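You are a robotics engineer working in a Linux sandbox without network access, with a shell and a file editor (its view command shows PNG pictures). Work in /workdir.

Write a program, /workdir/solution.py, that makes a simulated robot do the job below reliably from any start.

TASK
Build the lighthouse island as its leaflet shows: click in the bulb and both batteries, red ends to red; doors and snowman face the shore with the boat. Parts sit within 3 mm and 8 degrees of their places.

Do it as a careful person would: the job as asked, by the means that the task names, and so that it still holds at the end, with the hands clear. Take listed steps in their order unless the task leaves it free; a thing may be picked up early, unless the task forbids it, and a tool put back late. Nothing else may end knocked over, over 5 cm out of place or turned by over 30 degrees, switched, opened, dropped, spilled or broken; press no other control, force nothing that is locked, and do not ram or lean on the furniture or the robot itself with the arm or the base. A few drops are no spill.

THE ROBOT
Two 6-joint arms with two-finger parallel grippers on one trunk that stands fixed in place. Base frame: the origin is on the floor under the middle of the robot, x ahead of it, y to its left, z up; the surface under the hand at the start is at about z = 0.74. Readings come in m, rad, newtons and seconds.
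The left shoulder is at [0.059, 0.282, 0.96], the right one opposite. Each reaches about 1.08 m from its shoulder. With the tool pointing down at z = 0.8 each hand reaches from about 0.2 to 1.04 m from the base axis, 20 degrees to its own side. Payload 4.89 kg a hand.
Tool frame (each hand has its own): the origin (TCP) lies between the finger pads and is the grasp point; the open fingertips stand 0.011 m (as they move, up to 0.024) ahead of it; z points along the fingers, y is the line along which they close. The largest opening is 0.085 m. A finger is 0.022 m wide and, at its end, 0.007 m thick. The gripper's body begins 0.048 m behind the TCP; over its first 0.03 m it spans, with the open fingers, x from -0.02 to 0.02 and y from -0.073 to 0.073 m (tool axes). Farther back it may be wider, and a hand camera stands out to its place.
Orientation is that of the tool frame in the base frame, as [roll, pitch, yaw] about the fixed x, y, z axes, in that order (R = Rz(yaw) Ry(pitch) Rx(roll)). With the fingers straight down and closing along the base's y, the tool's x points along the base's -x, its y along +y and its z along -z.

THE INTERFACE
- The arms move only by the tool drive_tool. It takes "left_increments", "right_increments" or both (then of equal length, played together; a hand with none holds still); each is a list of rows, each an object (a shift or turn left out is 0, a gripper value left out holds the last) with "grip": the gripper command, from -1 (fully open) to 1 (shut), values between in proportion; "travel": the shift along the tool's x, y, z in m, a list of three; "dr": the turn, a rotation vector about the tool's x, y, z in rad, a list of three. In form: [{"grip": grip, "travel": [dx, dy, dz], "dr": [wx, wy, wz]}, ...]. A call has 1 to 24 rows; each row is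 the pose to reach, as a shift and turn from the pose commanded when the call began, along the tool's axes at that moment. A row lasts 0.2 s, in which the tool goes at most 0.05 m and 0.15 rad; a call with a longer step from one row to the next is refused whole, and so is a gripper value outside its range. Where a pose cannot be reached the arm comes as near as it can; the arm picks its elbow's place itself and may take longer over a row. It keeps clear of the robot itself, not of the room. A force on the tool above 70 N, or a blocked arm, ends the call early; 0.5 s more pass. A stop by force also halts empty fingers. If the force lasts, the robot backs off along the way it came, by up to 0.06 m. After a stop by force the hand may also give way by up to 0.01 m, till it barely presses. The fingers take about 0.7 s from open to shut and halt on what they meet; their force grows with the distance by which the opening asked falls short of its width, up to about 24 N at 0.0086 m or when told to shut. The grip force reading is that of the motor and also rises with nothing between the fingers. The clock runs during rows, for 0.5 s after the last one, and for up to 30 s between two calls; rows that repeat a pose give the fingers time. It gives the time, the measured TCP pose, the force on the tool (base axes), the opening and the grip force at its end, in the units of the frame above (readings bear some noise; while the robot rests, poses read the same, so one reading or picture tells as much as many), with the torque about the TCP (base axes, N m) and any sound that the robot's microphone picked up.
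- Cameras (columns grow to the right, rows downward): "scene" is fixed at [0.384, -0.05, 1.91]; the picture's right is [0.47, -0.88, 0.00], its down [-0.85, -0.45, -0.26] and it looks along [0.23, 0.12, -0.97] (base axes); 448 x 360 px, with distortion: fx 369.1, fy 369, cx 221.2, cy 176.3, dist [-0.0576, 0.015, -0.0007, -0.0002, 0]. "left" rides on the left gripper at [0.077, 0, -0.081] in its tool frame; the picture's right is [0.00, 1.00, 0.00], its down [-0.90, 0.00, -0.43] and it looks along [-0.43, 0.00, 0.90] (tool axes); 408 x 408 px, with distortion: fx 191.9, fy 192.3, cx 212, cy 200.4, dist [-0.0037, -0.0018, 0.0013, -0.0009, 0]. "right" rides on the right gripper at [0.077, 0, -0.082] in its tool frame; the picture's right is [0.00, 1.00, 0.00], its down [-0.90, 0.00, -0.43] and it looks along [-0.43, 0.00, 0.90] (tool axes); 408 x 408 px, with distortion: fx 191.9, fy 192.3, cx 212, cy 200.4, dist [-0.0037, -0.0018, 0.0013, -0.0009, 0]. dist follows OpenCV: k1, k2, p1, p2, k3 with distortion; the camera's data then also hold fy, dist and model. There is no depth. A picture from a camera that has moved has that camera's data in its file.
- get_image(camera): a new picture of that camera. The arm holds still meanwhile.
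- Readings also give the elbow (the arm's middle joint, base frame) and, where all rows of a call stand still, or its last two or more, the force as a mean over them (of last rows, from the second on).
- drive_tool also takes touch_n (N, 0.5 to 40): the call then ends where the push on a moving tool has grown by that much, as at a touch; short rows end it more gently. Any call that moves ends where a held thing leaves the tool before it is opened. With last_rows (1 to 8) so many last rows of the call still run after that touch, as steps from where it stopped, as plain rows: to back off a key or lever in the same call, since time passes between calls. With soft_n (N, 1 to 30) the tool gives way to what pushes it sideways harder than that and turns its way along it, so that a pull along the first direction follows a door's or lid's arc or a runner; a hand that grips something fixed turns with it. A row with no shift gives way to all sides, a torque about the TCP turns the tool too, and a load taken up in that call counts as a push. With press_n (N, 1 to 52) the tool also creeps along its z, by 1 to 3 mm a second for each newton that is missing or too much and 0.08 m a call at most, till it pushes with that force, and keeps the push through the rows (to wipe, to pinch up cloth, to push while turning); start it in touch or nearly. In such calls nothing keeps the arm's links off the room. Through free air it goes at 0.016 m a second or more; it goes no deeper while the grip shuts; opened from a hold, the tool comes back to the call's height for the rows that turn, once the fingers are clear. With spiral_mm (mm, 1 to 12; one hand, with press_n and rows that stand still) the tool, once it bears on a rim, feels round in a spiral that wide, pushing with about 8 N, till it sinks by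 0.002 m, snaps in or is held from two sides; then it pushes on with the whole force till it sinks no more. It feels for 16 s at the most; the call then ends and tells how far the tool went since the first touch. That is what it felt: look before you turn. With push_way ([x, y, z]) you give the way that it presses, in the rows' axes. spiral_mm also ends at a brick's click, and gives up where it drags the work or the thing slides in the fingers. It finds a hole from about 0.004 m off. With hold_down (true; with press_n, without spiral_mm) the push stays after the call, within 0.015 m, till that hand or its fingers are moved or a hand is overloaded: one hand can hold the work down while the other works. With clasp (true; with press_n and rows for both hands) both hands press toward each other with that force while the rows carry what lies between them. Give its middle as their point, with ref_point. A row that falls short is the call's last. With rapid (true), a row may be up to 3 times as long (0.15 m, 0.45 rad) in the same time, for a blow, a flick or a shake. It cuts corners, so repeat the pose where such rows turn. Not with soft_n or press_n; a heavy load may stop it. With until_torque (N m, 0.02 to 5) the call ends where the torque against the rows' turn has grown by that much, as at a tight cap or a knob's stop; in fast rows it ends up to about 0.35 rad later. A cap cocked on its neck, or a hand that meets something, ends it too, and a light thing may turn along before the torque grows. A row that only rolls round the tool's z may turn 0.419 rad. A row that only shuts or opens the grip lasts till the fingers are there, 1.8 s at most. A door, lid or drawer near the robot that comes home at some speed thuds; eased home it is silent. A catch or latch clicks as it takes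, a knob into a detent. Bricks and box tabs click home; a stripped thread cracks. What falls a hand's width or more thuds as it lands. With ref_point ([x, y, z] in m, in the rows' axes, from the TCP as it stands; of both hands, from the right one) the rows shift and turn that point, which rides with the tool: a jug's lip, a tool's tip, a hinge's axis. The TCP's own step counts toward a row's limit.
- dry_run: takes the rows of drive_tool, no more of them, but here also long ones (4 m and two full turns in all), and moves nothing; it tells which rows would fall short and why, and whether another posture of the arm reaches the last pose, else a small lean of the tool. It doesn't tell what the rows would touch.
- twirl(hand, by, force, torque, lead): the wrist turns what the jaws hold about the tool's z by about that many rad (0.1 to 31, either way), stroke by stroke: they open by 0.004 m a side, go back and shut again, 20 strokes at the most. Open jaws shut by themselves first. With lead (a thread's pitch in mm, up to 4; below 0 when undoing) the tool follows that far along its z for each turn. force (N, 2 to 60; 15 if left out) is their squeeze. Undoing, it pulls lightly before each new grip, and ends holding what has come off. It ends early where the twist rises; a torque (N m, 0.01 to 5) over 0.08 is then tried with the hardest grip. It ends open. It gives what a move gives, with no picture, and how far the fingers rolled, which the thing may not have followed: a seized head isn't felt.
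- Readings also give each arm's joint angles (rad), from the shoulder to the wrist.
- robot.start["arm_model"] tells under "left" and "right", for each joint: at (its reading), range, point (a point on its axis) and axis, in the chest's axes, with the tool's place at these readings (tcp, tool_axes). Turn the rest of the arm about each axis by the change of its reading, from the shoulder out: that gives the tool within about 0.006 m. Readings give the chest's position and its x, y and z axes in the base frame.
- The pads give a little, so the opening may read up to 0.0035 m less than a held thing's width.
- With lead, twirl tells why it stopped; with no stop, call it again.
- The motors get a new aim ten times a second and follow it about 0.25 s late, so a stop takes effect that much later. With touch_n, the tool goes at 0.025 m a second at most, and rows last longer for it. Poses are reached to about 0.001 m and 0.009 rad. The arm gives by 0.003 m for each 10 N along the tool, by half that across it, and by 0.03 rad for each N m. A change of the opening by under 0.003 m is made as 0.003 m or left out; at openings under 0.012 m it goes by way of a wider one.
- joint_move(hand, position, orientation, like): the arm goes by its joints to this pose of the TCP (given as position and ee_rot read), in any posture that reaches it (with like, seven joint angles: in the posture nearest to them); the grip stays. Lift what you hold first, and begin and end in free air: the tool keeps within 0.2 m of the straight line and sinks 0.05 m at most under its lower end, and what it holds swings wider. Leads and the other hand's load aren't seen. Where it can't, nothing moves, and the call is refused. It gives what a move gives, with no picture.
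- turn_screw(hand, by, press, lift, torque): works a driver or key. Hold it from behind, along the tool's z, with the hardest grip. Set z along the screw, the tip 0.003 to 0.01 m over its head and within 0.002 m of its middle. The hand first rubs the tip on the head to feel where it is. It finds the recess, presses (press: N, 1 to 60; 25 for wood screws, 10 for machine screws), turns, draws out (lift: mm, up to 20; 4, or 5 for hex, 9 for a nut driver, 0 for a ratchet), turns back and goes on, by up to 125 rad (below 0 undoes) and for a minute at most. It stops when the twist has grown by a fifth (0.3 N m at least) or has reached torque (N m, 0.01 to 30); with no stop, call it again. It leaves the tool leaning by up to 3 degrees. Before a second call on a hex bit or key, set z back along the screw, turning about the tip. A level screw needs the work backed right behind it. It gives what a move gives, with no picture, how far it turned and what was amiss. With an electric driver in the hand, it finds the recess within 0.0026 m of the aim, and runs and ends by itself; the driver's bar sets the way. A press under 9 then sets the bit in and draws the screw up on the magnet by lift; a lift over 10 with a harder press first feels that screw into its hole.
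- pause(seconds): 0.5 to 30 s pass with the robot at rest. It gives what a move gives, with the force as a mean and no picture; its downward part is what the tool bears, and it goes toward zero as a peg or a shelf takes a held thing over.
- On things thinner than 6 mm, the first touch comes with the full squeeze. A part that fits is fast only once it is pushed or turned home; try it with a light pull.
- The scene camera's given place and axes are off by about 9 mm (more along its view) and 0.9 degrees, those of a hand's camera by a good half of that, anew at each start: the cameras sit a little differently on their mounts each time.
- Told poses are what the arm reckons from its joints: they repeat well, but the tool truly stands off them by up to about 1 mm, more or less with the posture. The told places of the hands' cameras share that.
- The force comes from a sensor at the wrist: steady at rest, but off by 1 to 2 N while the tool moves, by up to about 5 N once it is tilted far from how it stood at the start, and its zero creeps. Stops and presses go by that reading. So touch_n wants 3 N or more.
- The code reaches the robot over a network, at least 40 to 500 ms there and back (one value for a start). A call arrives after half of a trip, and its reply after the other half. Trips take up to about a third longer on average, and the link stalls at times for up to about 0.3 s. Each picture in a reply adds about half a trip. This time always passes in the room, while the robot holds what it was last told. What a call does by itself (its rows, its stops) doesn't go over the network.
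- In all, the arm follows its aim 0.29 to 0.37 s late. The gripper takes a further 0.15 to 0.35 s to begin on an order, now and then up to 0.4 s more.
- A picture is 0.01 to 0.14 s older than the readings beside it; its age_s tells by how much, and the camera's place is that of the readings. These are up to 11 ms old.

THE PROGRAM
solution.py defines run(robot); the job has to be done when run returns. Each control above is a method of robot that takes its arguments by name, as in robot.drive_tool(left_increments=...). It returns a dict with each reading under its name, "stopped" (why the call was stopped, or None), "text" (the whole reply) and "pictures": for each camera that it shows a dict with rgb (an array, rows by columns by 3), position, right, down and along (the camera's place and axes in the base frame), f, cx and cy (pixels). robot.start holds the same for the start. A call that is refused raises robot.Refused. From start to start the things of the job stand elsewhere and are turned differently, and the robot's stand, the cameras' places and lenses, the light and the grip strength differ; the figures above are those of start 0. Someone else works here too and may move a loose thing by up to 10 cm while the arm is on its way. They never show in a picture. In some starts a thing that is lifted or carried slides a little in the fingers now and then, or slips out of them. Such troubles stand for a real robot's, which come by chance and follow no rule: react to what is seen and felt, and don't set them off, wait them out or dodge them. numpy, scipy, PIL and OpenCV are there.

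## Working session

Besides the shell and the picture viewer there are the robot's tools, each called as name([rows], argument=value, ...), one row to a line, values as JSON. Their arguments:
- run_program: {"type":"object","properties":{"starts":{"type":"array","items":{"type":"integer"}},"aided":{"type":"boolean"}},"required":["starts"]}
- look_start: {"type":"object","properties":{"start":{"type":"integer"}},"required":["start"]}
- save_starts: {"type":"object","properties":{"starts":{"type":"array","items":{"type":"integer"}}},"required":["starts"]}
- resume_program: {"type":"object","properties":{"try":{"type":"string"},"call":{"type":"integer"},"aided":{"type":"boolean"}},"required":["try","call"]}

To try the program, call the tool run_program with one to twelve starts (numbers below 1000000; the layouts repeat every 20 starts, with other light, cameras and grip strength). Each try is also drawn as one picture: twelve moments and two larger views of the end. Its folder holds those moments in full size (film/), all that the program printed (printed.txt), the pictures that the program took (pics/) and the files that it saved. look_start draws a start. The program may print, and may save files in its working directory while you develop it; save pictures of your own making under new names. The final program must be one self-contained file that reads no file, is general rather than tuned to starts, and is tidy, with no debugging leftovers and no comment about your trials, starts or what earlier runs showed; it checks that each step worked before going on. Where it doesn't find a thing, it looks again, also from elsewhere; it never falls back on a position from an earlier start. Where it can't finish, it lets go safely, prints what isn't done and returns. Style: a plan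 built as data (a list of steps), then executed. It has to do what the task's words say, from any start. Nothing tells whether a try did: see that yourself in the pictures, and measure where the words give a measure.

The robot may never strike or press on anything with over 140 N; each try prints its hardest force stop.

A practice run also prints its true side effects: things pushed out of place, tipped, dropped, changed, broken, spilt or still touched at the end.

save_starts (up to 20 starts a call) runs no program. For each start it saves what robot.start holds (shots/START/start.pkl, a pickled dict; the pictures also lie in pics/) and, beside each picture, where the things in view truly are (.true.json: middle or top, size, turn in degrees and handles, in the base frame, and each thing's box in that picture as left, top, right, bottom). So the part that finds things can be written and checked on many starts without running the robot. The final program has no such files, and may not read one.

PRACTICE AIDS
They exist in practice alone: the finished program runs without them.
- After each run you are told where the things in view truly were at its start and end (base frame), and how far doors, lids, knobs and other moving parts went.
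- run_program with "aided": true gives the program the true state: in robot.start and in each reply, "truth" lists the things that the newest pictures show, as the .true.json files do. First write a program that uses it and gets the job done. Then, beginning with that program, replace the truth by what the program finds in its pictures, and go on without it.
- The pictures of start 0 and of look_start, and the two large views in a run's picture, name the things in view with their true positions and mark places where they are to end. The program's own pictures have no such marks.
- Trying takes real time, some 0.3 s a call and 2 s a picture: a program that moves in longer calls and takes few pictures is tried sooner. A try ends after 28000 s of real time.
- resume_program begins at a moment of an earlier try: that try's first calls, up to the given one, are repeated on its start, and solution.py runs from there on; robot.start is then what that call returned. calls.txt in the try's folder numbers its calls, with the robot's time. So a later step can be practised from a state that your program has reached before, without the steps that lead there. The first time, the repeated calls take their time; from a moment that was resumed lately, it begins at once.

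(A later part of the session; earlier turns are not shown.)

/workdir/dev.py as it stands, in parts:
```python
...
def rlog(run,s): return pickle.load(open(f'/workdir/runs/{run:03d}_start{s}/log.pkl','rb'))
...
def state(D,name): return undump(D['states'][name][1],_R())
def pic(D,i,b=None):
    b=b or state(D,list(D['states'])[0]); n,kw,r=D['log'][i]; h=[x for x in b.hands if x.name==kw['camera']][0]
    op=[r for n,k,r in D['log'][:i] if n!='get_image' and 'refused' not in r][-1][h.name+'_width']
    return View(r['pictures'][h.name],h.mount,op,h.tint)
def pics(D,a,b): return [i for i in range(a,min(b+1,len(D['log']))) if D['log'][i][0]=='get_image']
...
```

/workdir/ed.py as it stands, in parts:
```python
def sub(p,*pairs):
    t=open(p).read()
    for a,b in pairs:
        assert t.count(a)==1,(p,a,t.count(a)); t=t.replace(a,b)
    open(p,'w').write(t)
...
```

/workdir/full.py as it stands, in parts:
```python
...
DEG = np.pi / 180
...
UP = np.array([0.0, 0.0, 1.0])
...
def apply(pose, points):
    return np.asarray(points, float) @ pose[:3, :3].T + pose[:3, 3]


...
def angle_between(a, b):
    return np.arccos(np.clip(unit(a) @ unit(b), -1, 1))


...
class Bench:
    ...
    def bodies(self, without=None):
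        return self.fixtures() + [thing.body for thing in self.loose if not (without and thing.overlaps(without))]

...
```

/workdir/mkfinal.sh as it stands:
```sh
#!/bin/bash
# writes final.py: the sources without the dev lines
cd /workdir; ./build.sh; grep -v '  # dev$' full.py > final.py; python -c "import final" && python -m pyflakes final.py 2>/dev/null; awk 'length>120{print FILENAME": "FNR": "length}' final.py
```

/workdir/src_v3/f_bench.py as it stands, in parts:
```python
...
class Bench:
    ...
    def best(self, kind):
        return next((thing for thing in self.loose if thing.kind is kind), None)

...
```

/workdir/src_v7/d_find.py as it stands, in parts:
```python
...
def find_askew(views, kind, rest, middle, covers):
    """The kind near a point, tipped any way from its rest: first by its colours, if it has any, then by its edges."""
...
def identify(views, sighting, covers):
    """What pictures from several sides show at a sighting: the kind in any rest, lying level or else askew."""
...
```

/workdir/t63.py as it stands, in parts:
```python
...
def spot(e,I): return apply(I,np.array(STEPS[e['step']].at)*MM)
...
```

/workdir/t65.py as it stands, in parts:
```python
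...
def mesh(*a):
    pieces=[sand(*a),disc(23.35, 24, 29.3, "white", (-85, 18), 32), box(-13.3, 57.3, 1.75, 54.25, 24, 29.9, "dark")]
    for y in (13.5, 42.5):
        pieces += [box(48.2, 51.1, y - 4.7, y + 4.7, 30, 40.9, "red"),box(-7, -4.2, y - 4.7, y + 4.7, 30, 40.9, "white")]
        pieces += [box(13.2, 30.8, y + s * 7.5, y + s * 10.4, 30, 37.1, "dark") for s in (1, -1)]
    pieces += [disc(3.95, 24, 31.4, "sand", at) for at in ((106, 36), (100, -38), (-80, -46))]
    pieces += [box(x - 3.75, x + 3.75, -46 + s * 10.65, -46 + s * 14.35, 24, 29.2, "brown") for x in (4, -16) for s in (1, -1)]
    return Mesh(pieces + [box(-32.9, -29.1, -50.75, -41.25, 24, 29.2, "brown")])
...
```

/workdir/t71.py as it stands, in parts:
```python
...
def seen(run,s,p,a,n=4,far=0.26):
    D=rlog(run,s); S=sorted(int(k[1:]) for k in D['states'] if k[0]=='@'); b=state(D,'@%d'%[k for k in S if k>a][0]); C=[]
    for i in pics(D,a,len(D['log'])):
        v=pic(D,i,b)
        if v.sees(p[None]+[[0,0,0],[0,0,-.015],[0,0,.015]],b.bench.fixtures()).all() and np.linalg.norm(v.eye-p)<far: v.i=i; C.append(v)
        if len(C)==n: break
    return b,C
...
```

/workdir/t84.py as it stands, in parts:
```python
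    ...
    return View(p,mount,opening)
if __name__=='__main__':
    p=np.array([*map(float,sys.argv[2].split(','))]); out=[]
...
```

```bash
cd /workdir && grep -v "^    \[pic" runs/041_start255/trace.txt | cut -c1-150 | head -50; echo "resume 0 036_start249 459 pane" > mode.txt
```

```text
== narrow ring 0
study narrow ring 3 2 [ 0.57 -0.04  0.76] 0. 0.49
thing 2 [ 0.57 -0.04  0.76] 0.49
restage narrow ring left 3.02 [ 0.53 -0.29]
refind narrow ring 0.38 [ 0.28 -0.62] 0.
gripped narrow ring 7.7 [ 0.12  0.14 -0.45] [0.5 0.3 0. ]
held [ 0.26 -0.01  0.  ] 0.24
bare 289 1.
load 0.17
put down narrow ring [ 0.53 -0.29] -0.67 -0.11 [ 0.4 -0.2  0.6]
study narrow ring 3 2 [ 0.54 -0.31  0.74] 0. 0.57
thing 2 [ 0.54 -0.31  0.74] 0.57
route right 5.68 150. -42. 95. 14.
refind narrow ring 0.61 [ 0.14 -0.33] 0.
gripped narrow ring 44.4 [-0.41  0.23  0.3 ] [-0.2 -0.2 -0.9]
held [ 0.08  0.08 -0.  ] 0.78
bare 289 1.
load 0.81
put down narrow ring [ 0.43 -0.29] -4.42 42.92 [-0.5 -0.4  2.3]
study narrow ring 3 1 [ 0.43 -0.29  0.74] 0. 0.63
thing 1 [ 0.43 -0.29  0.74] 0.63
route right 7.08 -59.88 40. 0. 14.
refind narrow ring 0.42 [-0.32  0.56] -0.31
gripped narrow ring 44. [ 0.56  0.21 -0.12] [ 0.5 -0.9 -1.1]
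held [-0.2  -0.07  0.67] 0.57
bare 239 0.99
load 0.79
put down narrow ring [ 0.51 -0.23] -2.65 -55.18 [-0.9  0.   3.6]
thing 0 [ 0.51 -0.23  0.74] 0.74
route right 3.69 15. -0. 0. 14.
refind narrow ring 0.71 [ 0.1  -0.05] 0.
gripped narrow ring 42.8 [ 0.   -0.06  0.14] [ 0.  -0.2 -0.1]
held [ 0.11 -0.03  0.  ] 0.86
load 0.89
under [0.18 1.09 0.  ] 0.78
load 0.88
set narrow ring 0 -0.11 [-0.37 -0.08] [-0.1 -0.3  0.4] True False 0.02 [0. 0.]
check narrow ring [-0.53 -0.11  0.    0.    0.  ] 0.9
== roof 77
check roof [ 1.42 -0.55  1.4   8.18 -3.76] 0.5
check roof [-4.18  1.41  1.46  7.75 -3.68] 0.51
PRINT roof: the roof is out of place
TROUBLE the roof is out of place
study roof 3 0 [ 0.62 -0.    0.8 ] 0.25 0.76
thing 0 [ 0.62 -0.    0.8 ] 0.76
route right 0.43 165.46 -0. 0. 14.
refind roof 0.8 [0.27 0.16] -0.06
gripped roof 16. [ 0.25 -0.43  0.48] [ 0.1  0.4 -0.6]
held [ 0.1  0.  -0. ] 0.86
load 0.9
```

resume_program(try="036_start249", call=459, aided=true)

```text
start 249: the program ran to its end; ended at 2705 s after 555 calls; force stops 0; side effects: none; picture: runs/042_start249/film.png
truly, at the start (base frame, m): island base middle [0.733, 0.021, 0.761], turned -88.0 degrees; widest tower ring middle [0.545, 0.327, 0.756], turned -123.0 degrees; wide tower ring middle [0.779, 0.325, 0.756], turned 166.0 degrees; medium tower ring middle [0.758, 0.423, 0.756], turned 10.0 degrees; narrow tower ring middle [0.572, 0.124, 0.756], turned -178.0 degrees; narrowest tower ring middle [0.438, 0.35, 0.756], turned -121.0 degrees; lighthouse gallery middle [0.843, 0.428, 0.75], turned 136.0 degrees; lantern pane middle [0.666, 0.369, 0.758], turned -44.0 degrees; lantern dome middle [0.555, 0.413, 0.757], turned -136.0 degrees; keeper cottage middle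 [0.479, -0.262, 0.759], turned 143.0 degrees; cottage roof middle [0.645, -0.402, 0.762], turned 126.0 degrees; palm trunk middle [0.888, -0.289, 0.776], turned -31.0 degrees; palm crown middle [0.846, -0.176, 0.754], turned 38.0 degrees; palm trunk middle [0.594, 0.021, 0.776], turned 81.0 degrees; palm crown middle [0.597, -0.127, 0.754], turned 135.0 degrees; little rowboat middle [0.937, -0.201, 0.753], turned 114.0 degrees
truly, at the end (base frame, m): island base middle [0.733, 0.021, 0.761], turned -88.0 degrees; widest tower ring middle [0.748, 0.107, 0.78], turned -89.0 degrees; wide tower ring middle [0.749, 0.108, 0.806], turned 154.0 degrees; medium tower ring middle [0.748, 0.108, 0.832], turned -2.0 degrees; narrow tower ring middle [0.747, 0.108, 0.858], turned -175.0 degrees; narrowest tower ring middle [0.747, 0.108, 0.884], turned -148.0 degrees; lighthouse gallery middle [0.746, 0.107, 0.904], turned 156.0 degrees; lantern pane middle [0.746, 0.107, 0.924], turned -11.0 degrees; lantern dome middle [0.555, 0.413, 0.757], turned -136.0 degrees; keeper cottage middle [0.761, 0.0, 0.783], turned -88.0 degrees; cottage roof middle [0.761, -0.001, 0.817], turned 92.0 degrees; palm trunk middle [0.888, -0.289, 0.776], turned -31.0 degrees; palm crown middle [0.846, -0.176, 0.754], turned 38.0 degrees; palm trunk middle [0.594, 0.021, 0.776], turned 81.0 degrees; palm crown middle [0.597, -0.127, 0.754], turned 135.0 degrees; little rowboat middle [0.937, -0.201, 0.753], turned 114.0 degrees
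[]
```

```bash
cd /workdir && grep -v "^    \[pic" runs/042_start249/trace.txt | cut -c1-150 | head -50
```

```text
== pane 0
study pane 3 1 [0.75 0.11 0.77] 0. 0.17
study pane 3 1 [0.77 0.13 0.77] 0. 0.1
study pane 3 1 [0.89 0.02 0.76] 0. 0.1
study pane 3 1 [0.82 0.06 0.74] 0. 0.08
study pane 3 1 [0.94 0.27 0.76] 8.66 0.29
lag 0 [0.74 1.7  0.72] [ 0.21 -0.   -0.1 ]
study pane 3 1 [0.74 0.13 0.77] 0. 0.07
study pane 3 1 [ 0.7  -0.1   0.77] 0.45 0.06
study pane 3 1 [0.78 0.05 0.76] 0.55 0.
study pane 3 1 [0.94 0.01 0.76] 0. 0.25
study pane 3 1 [ 0.74 -0.03  0.76] 0.41 0.05
study pane 3 1 [ 0.72 -0.13  0.76] 0. 0.13
study pane 3 1 [ 0.77 -0.1   0.76] 0. 0.1
study pane 3 1 [0.75 0.03 0.77] 0. 0.17
study pane 3 1 [ 0.8  -0.16  0.74] 0.46 0.05
study pane 3 1 [ 0.33 -0.15  0.74] 0. 0.13
study pane 3 1 [0.92 0.14 0.77] 0.37 0.12
study pane 1 1 [0.78 0.11 0.76] 0. 0.01
study pane 3 1 [0.75 0.15 0.76] 16.16 0.19
study pane 1 1 [ 1.09 -0.16  0.76] 11.66 0.23
study pane 2 1 [ 1.05 -0.4   0.74] 0.34 0.06
study pane 3 1 [ 1.01 -0.4   0.74] 0.69 0.04
study pane 3 1 [ 0.74 -0.48  0.77] 0. 0.11
study pane 3 1 [0.74 0.15 0.76] 0. 0.11
study pane 3 1 [ 0.3  -0.17  0.76] 0. 0.12
study pane 3 1 [ 0.31 -0.3   0.76] 0.21 0.17
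study pane 3 1 [0.82 0.07 0.74] 0. 0.14
study pane 3 1 [0.94 0.1  0.76] 0. 0.2
study pane 3 1 [0.94 0.05 0.76] 0. 0.23
study pane 3 1 [ 0.94 -0.05  0.76] 0.53 0.23
study pane 3 1 [0.96 0.03 0.77] 3.32 0.31
study pane 3 1 [0.95 0.07 0.76] 0.58 0.31
study pane 3 0 [0.93 0.08 0.76] 0. 0.15
study pane 2 0 [ 0.97 -0.16  0.77] 52.99 0.26
study pane 3 1 [0.65 0.02 0.77] 0.55 0.12
study pane 3 0 [ 0.75 -0.35  0.74] 0. 0.05
study pane 3 1 [ 0.73 -0.46  0.77] 0. 0.19
study pane 3 1 [0.98 0.28 0.76] 10.27 0.19
study pane 3 1 [ 0.68 -0.09  0.76] 0. 0.05
study pane 3 1 [0.68 0.04 0.76] 0. 0.03
study pane 3 1 [ 0.88 -0.02  0.76] 0. 0.09
study pane 3 1 [ 0.76 -0.13  0.74] 0. 0.07
study pane 2 1 [1.01 0.34 0.74] 0. 0.02
study pane 3 1 [ 0.78 -0.33  0.74] 0.52 0.05
study pane 3 1 [ 0.75 -0.42  0.76] 0. 0.08
study pane 3 1 [ 0.29 -0.33  0.77] 0.35 0.16
study pane 3 1 [ 0.93 -0.19  0.76] 0. 0.13
study pane 3 1 [0.82 0.11 0.74] 0. 0.11
study pane 3 1 [ 0.43 -0.18  0.74] 0.56 0.05
```

```bash
cd /workdir && grep -v "^    \[pic" runs/042_start249/trace.txt | cut -c1-150 | sed -n '51,120p'; grep -v "^    \[pic" runs/041_start255/trace.txt | cut -c1-150 | sed -n '50,70p'; sed -n 175,307p src/d_find.py
```

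```text
study pane 3 1 [ 0.62 -0.09  0.74] 0. 0.1
study pane 3 1 [ 0.91 -0.14  0.77] 0. 0.12
study pane 3 0 [ 0.72 -0.48  0.77] 0. 0.15
study pane 3 1 [ 0.32 -0.18  0.76] 0. 0.23
study pane 3 1 [0.8  0.33 0.74] 0. 0.01
study pane 0 1 [ 1.02 -0.17  0.74] 0. 0.16
study pane 3 1 [0.93 0.05 0.77] 0. 0.17
study pane 3 1 [ 0.65 -0.57  0.76] 0. 0.14
study pane 3 1 [ 0.92 -0.2   0.76] 0. 0.12
study pane 3 1 [ 0.94 -0.21  0.76] 0. 0.12
study pane 3 1 [ 0.94 -0.62  0.77] 0. 0.18
study pane 3 1 [0.35 0.15 0.73] 0.79 0.05
study pane 3 1 [ 0.33 -0.51  0.76] 0. 0.13
study pane 3 1 [ 0.34 -0.47  0.76] 0. 0.17
study pane 3 0 [0.74 0.11 0.91] 14.04 0.69
thing 0 [0.74 0.11 0.91] 0.69
restage pane left 2.27 [0.53 0.15]
refind pane 0.53 [0.42 0.23] 0.
gripped pane 33.3 [0.36 0.14 0.45] [0.8 0.5 1. ]
held [-0.06  0.07 -0.  ] 0.61
bare 289 1.
load 0.7
put down pane [0.53 0.15] -0.54 -10.2 [0.7 0.2 1. ]
study pane 3 0 [0.53 0.15 0.74] 0. 0.78
thing 0 [0.53 0.15 0.74] 0.78
route left 1.48 105. -0. 0. 14.
refind pane 0.8 [-0.   -0.02] 0.
gripped pane 33.9 [-0.2  -0.42  0.22] [1.1 0.2 0.9]
held [0.12 0.14 0.  ] 0.72
load 0.78
under [-0.75 -4.3   0.  ] 0.42
load 0.82
set pane 0 13.26 [0.84 0.06] [1.3 0.2 1.2] True False 0.01 [0. 0.]
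load 0.78
under [-1.52 -3.18  0.  ] 0.46
load 0.76
set pane 0 -0.38 [ 0.61 -0.13] [1.1 0.  4.3] False False 0.01 [-1.3  0. ]
check pane [ 0.69 -1.48  0.    0.    0.  ] 0.69
== roof 550
check roof [-0.82  1.8   0.    0.    0.01] 0.85
== pane 552
check pane [0.07 0.06 0.   0.   0.  ] 0.67
load 0.9
under [ 0.88 -0.68  0.  ] 0.9
load 0.88
set roof 0 -0.2 [ 0.15 -0.09] [-0.6  0.1  0.5] True False 0.23 [0. 0.]
check roof [-0.09 -0.06  0.    0.    0.13] 0.87
== narrow ring 100
check narrow ring [0.43 0.18 0.   0.   0.  ] 0.9
== roof 102
check roof [ 0.05 -0.11  0.    0.    0.03] 0.87
== narrow ring 104
check narrow ring [ 0.22 -0.2   0.    0.   -0.  ] 0.89
    """The kind near a point, tipped any way from its rest: first by its colours, if it has any, then by its edges."""
    def by_colours(thing):
        stencils = [Stencil(view, kind, thing.pose, 12) for view in views]
        return replace(thing, score=np.mean([stencil.match(stencil.points) for stencil in stencils]))

    def by_edges(thing):
        return sharpen(views, thing, covers, (7, 5, 3.5, 2.5, 1.5), 0.2)

    chance, pivot = np.random.default_rng(0), frame(apply(rest.pose, kind.mesh.middle))
    things = [Thing(kind, rest, frame(middle, yaw=yaw) @ inverse(pivot), 0) for yaw in yaws_of(rest, 20)]
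    if not len(kind.mesh.hoops):
        things = [tumble(things, by_colours, [0.007] * 3 + [0.3] * 3, [(0.85 ** k, 4, 7) for k in range(14)], chance)]
    return tumble(things, by_edges, [0.001] * 3 + [0.25] * 3, [(1, 1, 8), (1, 2, 3), (0.6, 1, 4)], chance)


def identify(views, sighting, covers):
    """What pictures from several sides show at a sighting: the kind in any rest, lying level or else askew."""
    def near(places):
        return np.linalg.norm((places - sighting.spot[:3, 3])[:, :2], axis=1) < 0.04

    kind = sighting.kind
    for view, (mesh, pose) in product(views, covers):
        view.ignore(mesh, pose, [] if mesh is ISLAND.mesh else kind.mesh.colours)
    heights = TABLE, SAND, max(PLINTH, sighting.spot[2, 3])
    level = [thing for view, rest, height in product(views, kind.rests, heights)
             for thing in sorted(guesses(view, kind, rest, height, near), key=lambda t: -t.score)[:2]]
    fitted = [sharpen(views, thing, covers, (5, 4, 3, 2, 1.5)) for thing in [sighting, *level]]
    best = max(fitted, key=lambda t: t.merit)
    identify.found = [best]  # dev
    for rest in kind.rests:
        if best.score < 0.6 * best.rest.credit or angle_between(best.spot[:3, 2], UP) > 30 * DEG:
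            askew = find_askew(views, kind, rest, apply(best.pose, kind.mesh.middle), covers)
            identify.found.append(askew)  # dev
            best = max(best, askew, key=lambda t: t.merit)
    return best


def find_tipped(view, mesh, pose, score, covers):
    """A pose in which the mesh is perched on one side, and its support, if that is clearly more than the score."""
    for turn in np.r_[np.eye(2), -np.eye(2)] * 10 * DEG:
        start = pose @ twist((0, 0, 2 * MM, *turn, 0))
        tipped = refine(mesh, start, [view], (0.002, 0.002, 0.001, 0.1, 0.1, 0), covers)
        if angle_between(tipped[:3, 2], UP) > 6 * DEG and support(view, mesh, tipped, covers) > score + 0.06:
            return tipped, support(view, mesh, tipped, covers)
    return pose, score


def front_scores(view, kind, pose, turns, covers=()):
    """For each turn of the part about its axis: how clearly its front shows, and how squarely it faces the eye."""
    r, z, bearing, beside = np.array(kind.front.marks).T
    angles = turns[:, None, None] + (bearing + np.array([[0], [-1], [1]]) * beside) * DEG
    points = apply(pose, np.stack([r * np.sin(angles), -r * np.cos(angles), z + 0 * angles], -1) * MM)
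    pixels = view.pixels(points).reshape(len(turns), -1, 2).astype(np.float32)
    tone = cv2.remap(view.tones[..., kind.front.tone].astype(np.float32), pixels, None, cv2.INTER_LINEAR)
    tone = tone.reshape(angles.shape)
    clarity = np.clip((tone[:, :1] - tone[:, 1:]) / kind.front.contrast, -1, 1.5).mean((1, 2))
    eye = apply(inverse(pose), view.eye)
    square = np.cos(turns - np.arctan2(eye[0], -eye[1])) * (angle_between(eye, UP) > 22 * DEG)
    return clarity, square * view.sees(points.reshape(-1, 3), covers).reshape(len(turns), -1).all(1)


def find_front(view, kind, pose, covers=()):
    """The turn at which the picture best shows the part's front, how clearly, and which turns are in plain view."""
    clarity, square = front_scores(view, kind, pose, DEGREES, covers)
    clarity = np.where((square > 0.55) & kind.alike, np.maximum(clarity, 0), 0)
    best = DEGREES[clarity.argmax()]
    weight = np.maximum(clarity - clarity.max() / 2, 0) * (abs(wrap(DEGREES - best)) < 20 * DEG)
    turn = wrap(best + weight @ wrap(DEGREES - best) / max(weight.sum(), 1e-9))
    trace("front", kind.name, clarity.max(), turn / DEG, square[clarity.argmax()])  # dev
    return turn, clarity.max(), square > 0.8


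def is_bare(view, place, covers):
    """Whether the picture shows nothing but table round the place. Seen at a low angle, the table may glare."""
    points = np.mgrid[-0.04:0.041:0.005, -0.04:0.041:0.005, 0:1].reshape(3, -1).T + (*place[:2], TABLE)
    cells = view.cells(view.pixels(points[view.sees(points, covers)]))
    bare = view.plain[cells] | (view.tones[cells][:, 0] > 0) & (angle_between(view.eye - place, UP) > 50 * DEG)
    trace("bare", len(bare), bare.mean() if len(bare) else 0)  # dev
    return len(bare) > 30 and bare.mean() > 0.9


def find_leaflet(views):
    """Where the leaflet's foot and lower corners part its paper from the table: score and pose."""
    def sheet(x, y):
        return x, y, 0.005 + 1.555 * x

    pairs = [(sheet(0.008, y), (-0.016, y, 0)) for y in np.linspace(-0.19, 0.19, 8)]
    pairs += [(sheet(x, 0.202 * s), sheet(x, 0.228 * s)) for x in (0.008, 0.018, 0.028) for s in (1, -1)]
    places = np.mgrid[0.6:1.15:0.008, -0.4:0.4:0.008, 0:1].reshape(3, -1).T + TABLE * UP
    found = []
    for yaw in np.arange(-24, 25, 2) * DEG:
        points = apply(frame(yaw=yaw), pairs) + places[:, None, None]
        scores = 0
        for view in views:
            cells = view.cells(view.pixels(points))
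            plain = view.plain[cells]
            scores += (view.free[cells].all(2) & plain[..., 1] & ~plain[..., 0]).mean(1) / len(views)
        found.append((scores.max(), frame(places[scores.argmax()], yaw=yaw)))
    score, pose = max(found, key=lambda f: f[0])
    return score, refine(Mesh([PAPER]), pose, views, (0.008, 0.008, 0, 0, 0, 0.03), reaches=(6, 4, 3, 2))


def find_island(views, places, yaws):
    """The island in several pictures, searched round the given places."""
    rest = ISLAND.rests[0]
    _, spot = max((search(views, ISLAND, rest, place, 0.14, yaws) for place in places), key=lambda m: m[0])
    return settle(views, ISLAND, rest, spot, 0.02, 6 * DEG)[1]


def calibrate(views, island):
    """How the camera that took these pictures of the island sits on its mount, and the island's pose."""
    def placer(view):
        return lambda x: view.pose @ inverse(view.told @ mount @ twist(x[:6])) @ island @ twist(x[6:])

    def misses(x):
        return np.r_[np.concatenate([(view.pixels(apply(placer(view)(x * spread), marks)) - pixels).ravel()
                                     for view, pixels in zip(views, seen)]), x]

    mount = inverse(views[0].told) @ views[0].pose
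    spread = np.array([0.005] * 3 + [0.012] * 3 + [0.01, 0.01, 0, 0, 0, 0.05])
    marks = np.c_[octagon(0.13, 0.07, 0.03), np.full(8, 0.022)]
    seen = []
    for view in views:
        pose = settle([view], ISLAND, ISLAND.rests[0], island, 0.02, 5 * DEG)[1]
        pose = refine(ISLAND.mesh, pose, [view], (0.01, 0.01, 0.01, 0.02, 0.02, 0.05), reaches=(7, 5, 4, 3, 2))
        seen.append(view.pixels(apply(pose, marks)))
    x = least_squares(misses, np.zeros(12), loss="soft_l1").x * spread
    for reaches in ((3, 2, 1.5, 1.5), ()):
        mount, island = mount @ twist(x[:6]), island @ twist(x[6:])
        for view in views:
            view.mount(mount)
        x = fit_edges([(view, ISLAND.mesh, (), placer(view)) for view in views], spread, reaches)
    return mount, island
```

```bash
cd /workdir && cat > t99.py <<'E'
# identify on all logged studies: old result vs new
from dev import *
import sys,glob,os
from multiprocessing import Pool
def job(f):
    run,start=f[5:8],f.split('start')[1].split('/')[0]; out=[]
    D=rlog(int(run),int(start)); seen=[]
    for k in D['states']:
        if not k.startswith('study'): continue
        n=int(k[5:])
        try: b,sighting,cnt,old=state(D,k)
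        except Exception as e: continue
        if cnt==0 or old.score>0.33 or len(seen)>5: continue
        seen.append(1)
        V=[pic(D,i,b) for i in pics(D,n-14,n)[-cnt:]]
        t=identify(V,sighting,b.bench.bodies(sighting))
        out.append(f"{run}:{start}:{n} {old.kind.name} old {old.kind.rests.index(old.rest)} {old.score:.2f} new {t.kind.rests.index(t.rest)} {t.score:.2f} {t.spot[:3,3].round(3)} {angle_between(t.spot[:3,2],UP)/DEG:.0f}")
    return out
if __name__=='__main__':
    with Pool(4) as p:
        for o in p.imap(job,sorted(glob.glob('runs/03[356]*/log.pkl'))):
            for l in o: print(l,flush=True)
E
python - <<'E'
from ed import *
sub('src/d_find.py',
('''            askew = find_askew(views, kind, rest, apply(best.pose, kind.mesh.middle), covers)
''','''            middle = apply((best if best.score > 0.3 else sighting).pose, kind.mesh.middle)
            askew = find_askew(views, kind, rest, middle, covers)
'''))
E
./build.sh; nproc; OMP_NUM_THREADS=1 timeout 570 python t99.py
```

```text
2
033:160:303 narrow ring old 1 0.30 new 0 0.00 [0.957 0.185 0.74 ] 0
033:160:344 narrow ring old 1 0.30 new 1 0.16 [0.961 0.099 0.74 ] 0
033:160:357 narrow ring old 1 0.11 new 1 0.07 [0.946 0.095 0.74 ] 0
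033:160:366 narrow ring old 1 0.25 new 1 0.00 [0.952 0.166 0.74 ] 0
033:160:373 narrow ring old 1 0.26 new 1 0.11 [0.967 0.257 0.738] 16
033:160:401 narrow ring old 0 0.25 new 0 0.16 [0.963 0.258 0.752] 1
033:162:373 palm trunk old 0 0.26 new 1 0.08 [ 0.663 -0.147  0.764] 0
033:163:236 narrowest ring old 0 0.00 new 0 0.00 [0.685 0.099 0.764] 0
033:165:387 pane old 1 0.12 new 1 0.12 [ 1.001 -0.381  0.742] 1
033:165:425 dome old 0 0.00 new 0 0.00 [ 0.486 -0.077  0.764] 0
033:177:126 battery old 0 0.31 new 0 0.31 [ 0.713 -0.022  0.764] 27
035:220:279 narrowest ring old 0 0.14 new 0 0.14 [0.566 0.038 0.767] 31
035:220:537 palm crown old 0 0.13 new 0 0.13 [0.744 0.114 0.828] 0
035:221:640 snowman old 1 0.30 new 1 0.30 [0.432 0.022 0.74 ] 0
035:222:442 palm crown old 0 0.15 new 0 0.15 [ 0.66  -0.169  0.828] 0
035:222:511 palm crown old 0 0.15 new 0 0.15 [ 0.586 -0.168  0.828] 0
035:223:373 palm trunk old 1 0.29 new 1 0.34 [ 0.666 -0.067  0.764] 0
035:223:383 palm trunk old 1 0.27 new 1 0.33 [ 0.666 -0.068  0.764] 0
035:223:393 palm trunk old 1 0.33 new 1 0.38 [ 0.666 -0.067  0.764] 0
035:223:445 palm trunk old 0 0.14 new 0 0.09 [ 0.541 -0.133  0.73 ] 9
035:223:471 palm trunk old 0 0.31 new 0 0.31 [ 0.539 -0.131  0.736] 2
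035:223:477 palm trunk old 1 0.00 new 1 0.00 [ 0.574 -0.193  0.74 ] 0
035:224:68 battery old 0 0.19 new 0 0.28 [ 0.637 -0.008  0.757] 30
035:224:304 narrowest ring old 3 0.15 new 2 0.37 [ 0.54  -0.071  0.835] 3
035:225:356 pane old 1 0.07 new 1 0.07 [0.817 0.129 0.743] 1
035:225:470 palm crown old 1 0.22 new 1 0.22 [ 0.601 -0.151  0.74 ] 0
035:225:504 palm crown old 0 0.23 new 0 0.23 [ 0.581 -0.136  0.74 ] 0
035:225:580 palm crown old 1 0.31 new 1 0.18 [ 0.586 -0.158  0.77 ] 0
035:225:637 palm crown old 1 0.22 new 1 0.22 [ 0.593 -0.169  0.74 ] 0
035:225:723 palm crown old 0 0.22 new 0 0.22 [ 0.568 -0.136  0.74 ] 0
035:226:284 narrowest ring old 0 0.17 new 2 0.36 [ 0.587 -0.086  0.835] 2
035:226:288 narrowest ring old 0 0.19 new 0 0.19 [ 0.574 -0.077  0.765] 23
035:226:362 narrowest ring old 1 0.04 new 2 0.14 [ 0.589 -0.086  0.759] 33
035:226:371 narrowest ring old 0 0.28 new 0 0.27 [0.796 0.231 0.733] 34
035:226:411 narrowest ring old 3 0.31 new 2 0.33 [ 0.587 -0.087  0.834] 1
035:227:407 pane old 1 0.09 new 1 0.09 [0.406 0.069 0.764] 0
036:243:434 dome old 0 0.33 new 0 0.32 [0.687 0.093 0.899] 8
036:243:442 dome old 0 0.15 new 0 0.15 [0.678 0.093 0.764] 0
036:243:496 dome old 0 0.18 new 0 0.18 [0.702 0.112 0.764] 0
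036:243:509 dome old 0 0.08 new 0 0.08 [0.695 0.045 0.764] 0
036:243:553 dome old 0 0.24 new 0 0.24 [0.691 0.095 0.935] 0
036:244:277 gallery old 0 0.08 new 0 0.18 [ 0.536 -0.058  0.894] 24
036:249:68 battery old 0 0.26 new 0 0.26 [0.774 0.001 0.775] 0
036:249:467 pane old 1 0.23 new 0 0.74 [0.748 0.109 0.909] 11
036:252:95 battery old 0 0.21 new 0 0.21 [0.695 0.003 0.775] 0
036:252:396 gallery old 0 0.11 new 0 0.11 [0.688 0.11  0.894] 0
036:252:503 gallery old 0 0.12 new 0 0.12 [0.686 0.109 0.894] 0
```

```bash
cd /workdir && python - <<'E'
from ed import *
sub('src/d_find.py',
('''            middle = apply((best if best.score > 0.3 else sighting).pose, kind.mesh.middle)
            askew = find_askew(views, kind, rest, middle, covers)
''','''            start = sighting if rest is sighting.rest and best.score < 0.3 else best
            askew = find_askew(views, kind, rest, apply(start.pose, kind.mesh.middle), covers)
'''))
E
./build.sh; sed -i 's/Pool(4)/Pool(2)/' t99.py; OMP_NUM_THREADS=1 timeout 570 python t99.py | awk '{for(i=1;i<=NF;i++){if($i=="old")o=$(i+2); if($i=="new")n=$(i+2)} if(n>0.29||o>0.29)print}'
```

```text
033:160:303 narrow ring old 1 0.30 new 0 0.00 [0.957 0.185 0.74 ] 0
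033:160:344 narrow ring old 1 0.30 new 1 0.16 [0.961 0.099 0.74 ] 0
033:177:126 battery old 0 0.31 new 0 0.31 [ 0.713 -0.022  0.764] 27
035:221:640 snowman old 1 0.30 new 1 0.30 [0.432 0.022 0.74 ] 0
035:223:373 palm trunk old 1 0.29 new 1 0.34 [ 0.666 -0.067  0.764] 0
035:223:383 palm trunk old 1 0.27 new 1 0.33 [ 0.666 -0.068  0.764] 0
035:223:393 palm trunk old 1 0.33 new 1 0.38 [ 0.666 -0.067  0.764] 0
035:223:445 palm trunk old 0 0.14 new 0 0.32 [ 0.54  -0.131  0.733] 2
035:223:471 palm trunk old 0 0.31 new 0 0.31 [ 0.539 -0.131  0.736] 2
035:225:580 palm crown old 1 0.31 new 1 0.31 [ 0.58  -0.152  0.77 ] 26
035:226:411 narrowest ring old 3 0.31 new 0 0.16 [ 0.588 -0.087  0.868] 0
036:243:434 dome old 0 0.33 new 0 0.32 [0.687 0.093 0.899] 8
036:249:467 pane old 1 0.23 new 0 0.74 [0.748 0.109 0.909] 11
```

```bash
cd /workdir && grep -v "^    \[pic" runs/036_start243/trace.txt | awk '/DROP dome|== dome/{f=1} f' | cut -c1-130 | head -40; cat src/c_view.py | sed -n 1,135p
```

```text
== dome 414
thing 0 [0.67 0.24 0.74] 0.78
route left 0.18 -45. -0. 0. 14.
refind dome 0.69 [-0.38 -0.43] 0.
gripped dome 12.1 [ 0.3   0.01 -0.47] [ 0.  -0.1  1.2]
held [0.01 0.06 0.  ] 0.62
load 0.64
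under [0.26 0.18 0.  ] 0.48
DROP dome [ 0.77 -3.42 29.5 ]
PRINT dome: the dome slipped out of the fingers
TROUBLE the dome slipped out of the fingers
study dome 3 0 [0.69 0.09 0.9 ] 3.03 0.33
study dome 1 0 [0.68 0.09 0.76] 0. 0.15
lag 0 [1.35 1.35 1.66] [ 0.07  0.37 -0.1 ]
study dome 1 0 [0.7  0.11 0.76] 0. 0.18
study dome 3 0 [0.69 0.04 0.76] 0. 0.08
study dome 3 0 [0.69 0.09 0.94] 0. 0.24
PRINT no dome is to be seen
PRINT Not done: dome, back palm trunk, front palm trunk, back palm crown, front palm crown, snowman, boat
TRUE cottage [ 1.  -0.   0.2] 0. 0
TRUE roof [ 0.   -1.    0.35] 0. 0
TRUE widest ring [-0.  -0.  -0.5] -2. 0
TRUE wide ring [-0.  -0.  -0.5] 0. 0
TRUE medium ring [ 1.  -0.  -0.5] 0. 0
TRUE narrow ring [ 1.  -0.  -0.5] 0. 0
TRUE narrowest ring [ 0.   1.  -0.5] 0. 0
TRUE gallery [ 0.    1.   -0.55] 0. 0
TRUE pane [-0. -0.  0.] 0. 0
VERDICT back battery unseen; front battery unseen; bulb unseen; dome unseen; back palm trunk unseen; front palm trunk unseen; back
# ---------------------------------------------------------------- pictures

# Brightness, red to green and blue to green, as logarithms relative to the table's: middles and spreads.
COLOURS = {
    "table": ((-0.1, 0.0, 0.0), (0.4, 0.035, 0.03)),
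    "glass": ((0.1, 0.0, -0.02), (0.3, 0.04, 0.03)),
    "white": ((0.2, 0.15, -0.09), (0.3, 0.045, 0.035)),
    "dark": ((-0.8, 0.14, -0.07), (0.35, 0.05, 0.04)),
    "sand": ((-0.15, 0.26, -0.33), (0.3, 0.05, 0.06)),
    "brown": ((-0.62, 0.4, -0.37), (0.3, 0.055, 0.09)),
    "red": ((-0.5, 0.85, -0.08), (0.45, 0.25, 0.08)),
    "green": ((-0.65, -0.35, -0.33), (0.4, 0.13, 0.1)),
    "yellow": ((-0.25, 0.33, -0.78), (0.3, 0.07, 0.2)),
    "mint": ((-0.1, -0.11, -0.08), (0.4, 0.045, 0.03)),
    "navy": ((-0.8, 0.05, 0.05), (0.3, 0.08, 0.06)),
    "blue": ((-0.75, -0.22, 0.08), (0.3, 0.08, 0.04)),
}
CHANNEL = {name: k for k, name in enumerate(COLOURS)}
Outline = namedtuple("Outline", "points pixels normals weight telling shade")


class View:
    """One picture of a hand camera, with the camera's true place."""

    def __init__(self, picture, mount, opening, tint=None):
        self.rgb = picture["rgb"].astype(np.float32)
        self.size = np.array(self.rgb.shape[1::-1])
        self.focal = np.array([picture["f"], picture.get("fy", picture["f"])])
        self.centre = np.array([picture["cx"], picture["cy"]])
        self.distortion = np.array(picture.get("dist", np.zeros(5)), float)
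        axes = np.array([picture["right"], picture["down"], picture["along"]]).T
        self.told = frame(picture["position"], Rotation.from_matrix(axes).as_matrix())
        self.tool = self.told @ inverse(LENS)
        self.opening = opening
        self.mount(mount)
        self.tint = self.table_tint() if tint is None else tint

    def mount(self, offset):
        self.pose = self.told @ offset
        self.eye = self.pose[:3, 3]
        gripper = gripper_mesh(round(self.opening / MM))
        self.free = np.pad(np.ones(self.size[::-1] - 6, bool), 3)
        self.ignore(gripper, self.tool, gripper.colours)

    def ignore(self, mesh, pose, colours):
        """Leaves out the pixels on those faces of the mesh that have one of the colours."""
        covered = np.zeros(self.free.shape, np.uint8)
        for face in self.pixels(apply(pose, mesh.points))[mesh.faces[np.isin(mesh.colours, colours)]]:
            cv2.fillConvexPoly(covered, np.round(face).astype(np.int32), 1)
        self.free &= cv2.dilate(covered, np.ones((5, 5))) == 0

    def table_tint(self):
        ground = np.mgrid[-0.2:0.2:0.005, -0.2:0.2:0.005, 0:1].reshape(3, -1).T + (*self.eye[:2], TABLE)
        logs = np.log(self.rgb[self.cells(self.pixels(ground[self.sees(ground)]))] + 8)
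        return np.median(logs[logs[:, 2] - logs[:, 0] > 0.5 * np.percentile(logs[:, 2] - logs[:, 0], 90)], axis=0)

    @cached_property
    def tones(self):
        logs = np.log(cv2.GaussianBlur(self.rgb, (3, 3), 0.6) + 8) - self.tint
        return np.dstack([logs.mean(2), logs[..., 0] - logs[..., 1], logs[..., 2] - logs[..., 1]])

    @cached_property
    def shares(self):
        """For each pixel, how much it is of each colour."""
        like = np.dstack([np.exp(-0.5 * (((self.tones - middle) / spread) ** 2).sum(2))
                          for middle, spread in np.float32([*COLOURS.values()])])
        return like / (like[..., CHANNEL["glass"] + 1:].sum(2) + like[..., :2].max(2) + 0.01)[..., None]

    @cached_property
    def plain(self):
        """Which pixels have the table's hue."""
        return np.abs(self.tones[..., 1:]).max(2) < 0.09

    @cached_property
    def lines(self):
        """Thin bright (up to 1) and dark (down to -1) lines on glass: over the table, and over the sand."""
        light, hue, sand = self.tones[..., 0].astype(np.float32), self.tones[..., 1:], np.array(COLOURS["sand"][0][1:])
        sandy = np.clip(hue @ sand / (sand @ sand), 0, 0.5)[..., None] * sand
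        pale = (abs(hue - sandy).max(2) < 0.07) & (light > -0.5)
        lines = np.clip((light - cv2.GaussianBlur(light, (0, 0), 1.8)) / 0.025, -1, 1)
        return (lines * cv2.erode((self.plain & self.free).astype(np.uint8), np.ones((3, 3))),
                lines * self.free * np.minimum(2 * cv2.blur(pale.astype(np.float32), (5, 5)), 1))

    def ridges(self, height):
        """The lines on glass that lies so high."""
        return self.lines[int(height > RAISED)]

    @cached_property
    def slopes(self):
        """The products of the colours' slopes across and down, evened out between faint and strong edges."""
        soft = cv2.GaussianBlur(self.rgb, (0, 0), 0.8)
        across, down = (cv2.Sobel(soft, cv2.CV_32F, *order) / 8 for order in ((1, 0), (0, 1)))
        products = np.dstack([(across * across).mean(2), 2 * (across * down).mean(2), (down * down).mean(2)])
        return products / (cv2.dilate(products[..., 0] + products[..., 2], np.ones((5, 5))) + 4)[..., None]

    def pixels(self, points):
        q = (points - self.eye) @ self.pose[:3, :3]
        x, y = (np.clip(q[..., k] / np.maximum(q[..., 2], MM), -2.5, 2.5) for k in (0, 1))
        k1, k2, p1, p2, k3 = self.distortion
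        r = x * x + y * y
        gain = 1 + r * (k1 + r * (k2 + r * k3))
        return np.stack([x * gain + 2 * p1 * x * y + p2 * (r + 2 * x * x),
                         y * gain + 2 * p2 * x * y + p1 * (r + 2 * y * y)], -1) * self.focal + self.centre

    def rays(self, pixels):
        flat = (np.asarray(pixels, float) - self.centre) / self.focal
        true = cv2.undistortPoints(flat.reshape(-1, 1, 2), np.eye(3), self.distortion)[:, 0]
        return unit(np.c_[true, np.ones(len(true))] @ self.pose[:3, :3].T)

    def on_level(self, pixels, z):
        rays = self.rays(pixels)
        return self.eye + rays * (z - self.eye[2]) / np.minimum(rays[:, 2:], -0.01)

    def cells(self, pixels):
        u, v = np.moveaxis(np.clip(np.round(pixels), 0, self.size - 1).astype(int), -1, 0)
        return v, u

    def sample(self, pixels):
        pixels = pixels.astype(np.float32)
        return cv2.remap(self.rgb, pixels[..., 0], pixels[..., 1], cv2.INTER_CUBIC, borderMode=cv2.BORDER_REPLICATE)

    def sees(self, points, covers=()):
        seen = self.free[self.cells(self.pixels(points))]
        for mesh, pose in covers:
            seen[seen] = ~mesh.hides(pose, self.eye, points[seen])
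        return seen

    def outline(self, mesh, pose, covers=(), spacing=2.5):
        """Points on what shows of the mesh's edges or hoops."""
        if len(mesh.hoops):
            points, shade = mesh.hoops[:, :3], mesh.hoops[:, 3]
            way = self.pixels(apply(pose, points + 0.01 * np.cross(UP, points))) - self.pixels(apply(pose, points))
            weight = telling = np.ones(len(points))
        else:
            first, second = mesh.facing(apply(inverse(pose), self.eye))[mesh.sides.T]
```

```bash
cd /workdir && ./mkfinal.sh && python lint.py; awk 'length>120' final.py; cp dev_main.py solution.py; echo "job 0" > mode.txt; df -h /workdir | tail -1
```

```text
unused def run
/dev/vda        252G   20G   62G  24% /
```

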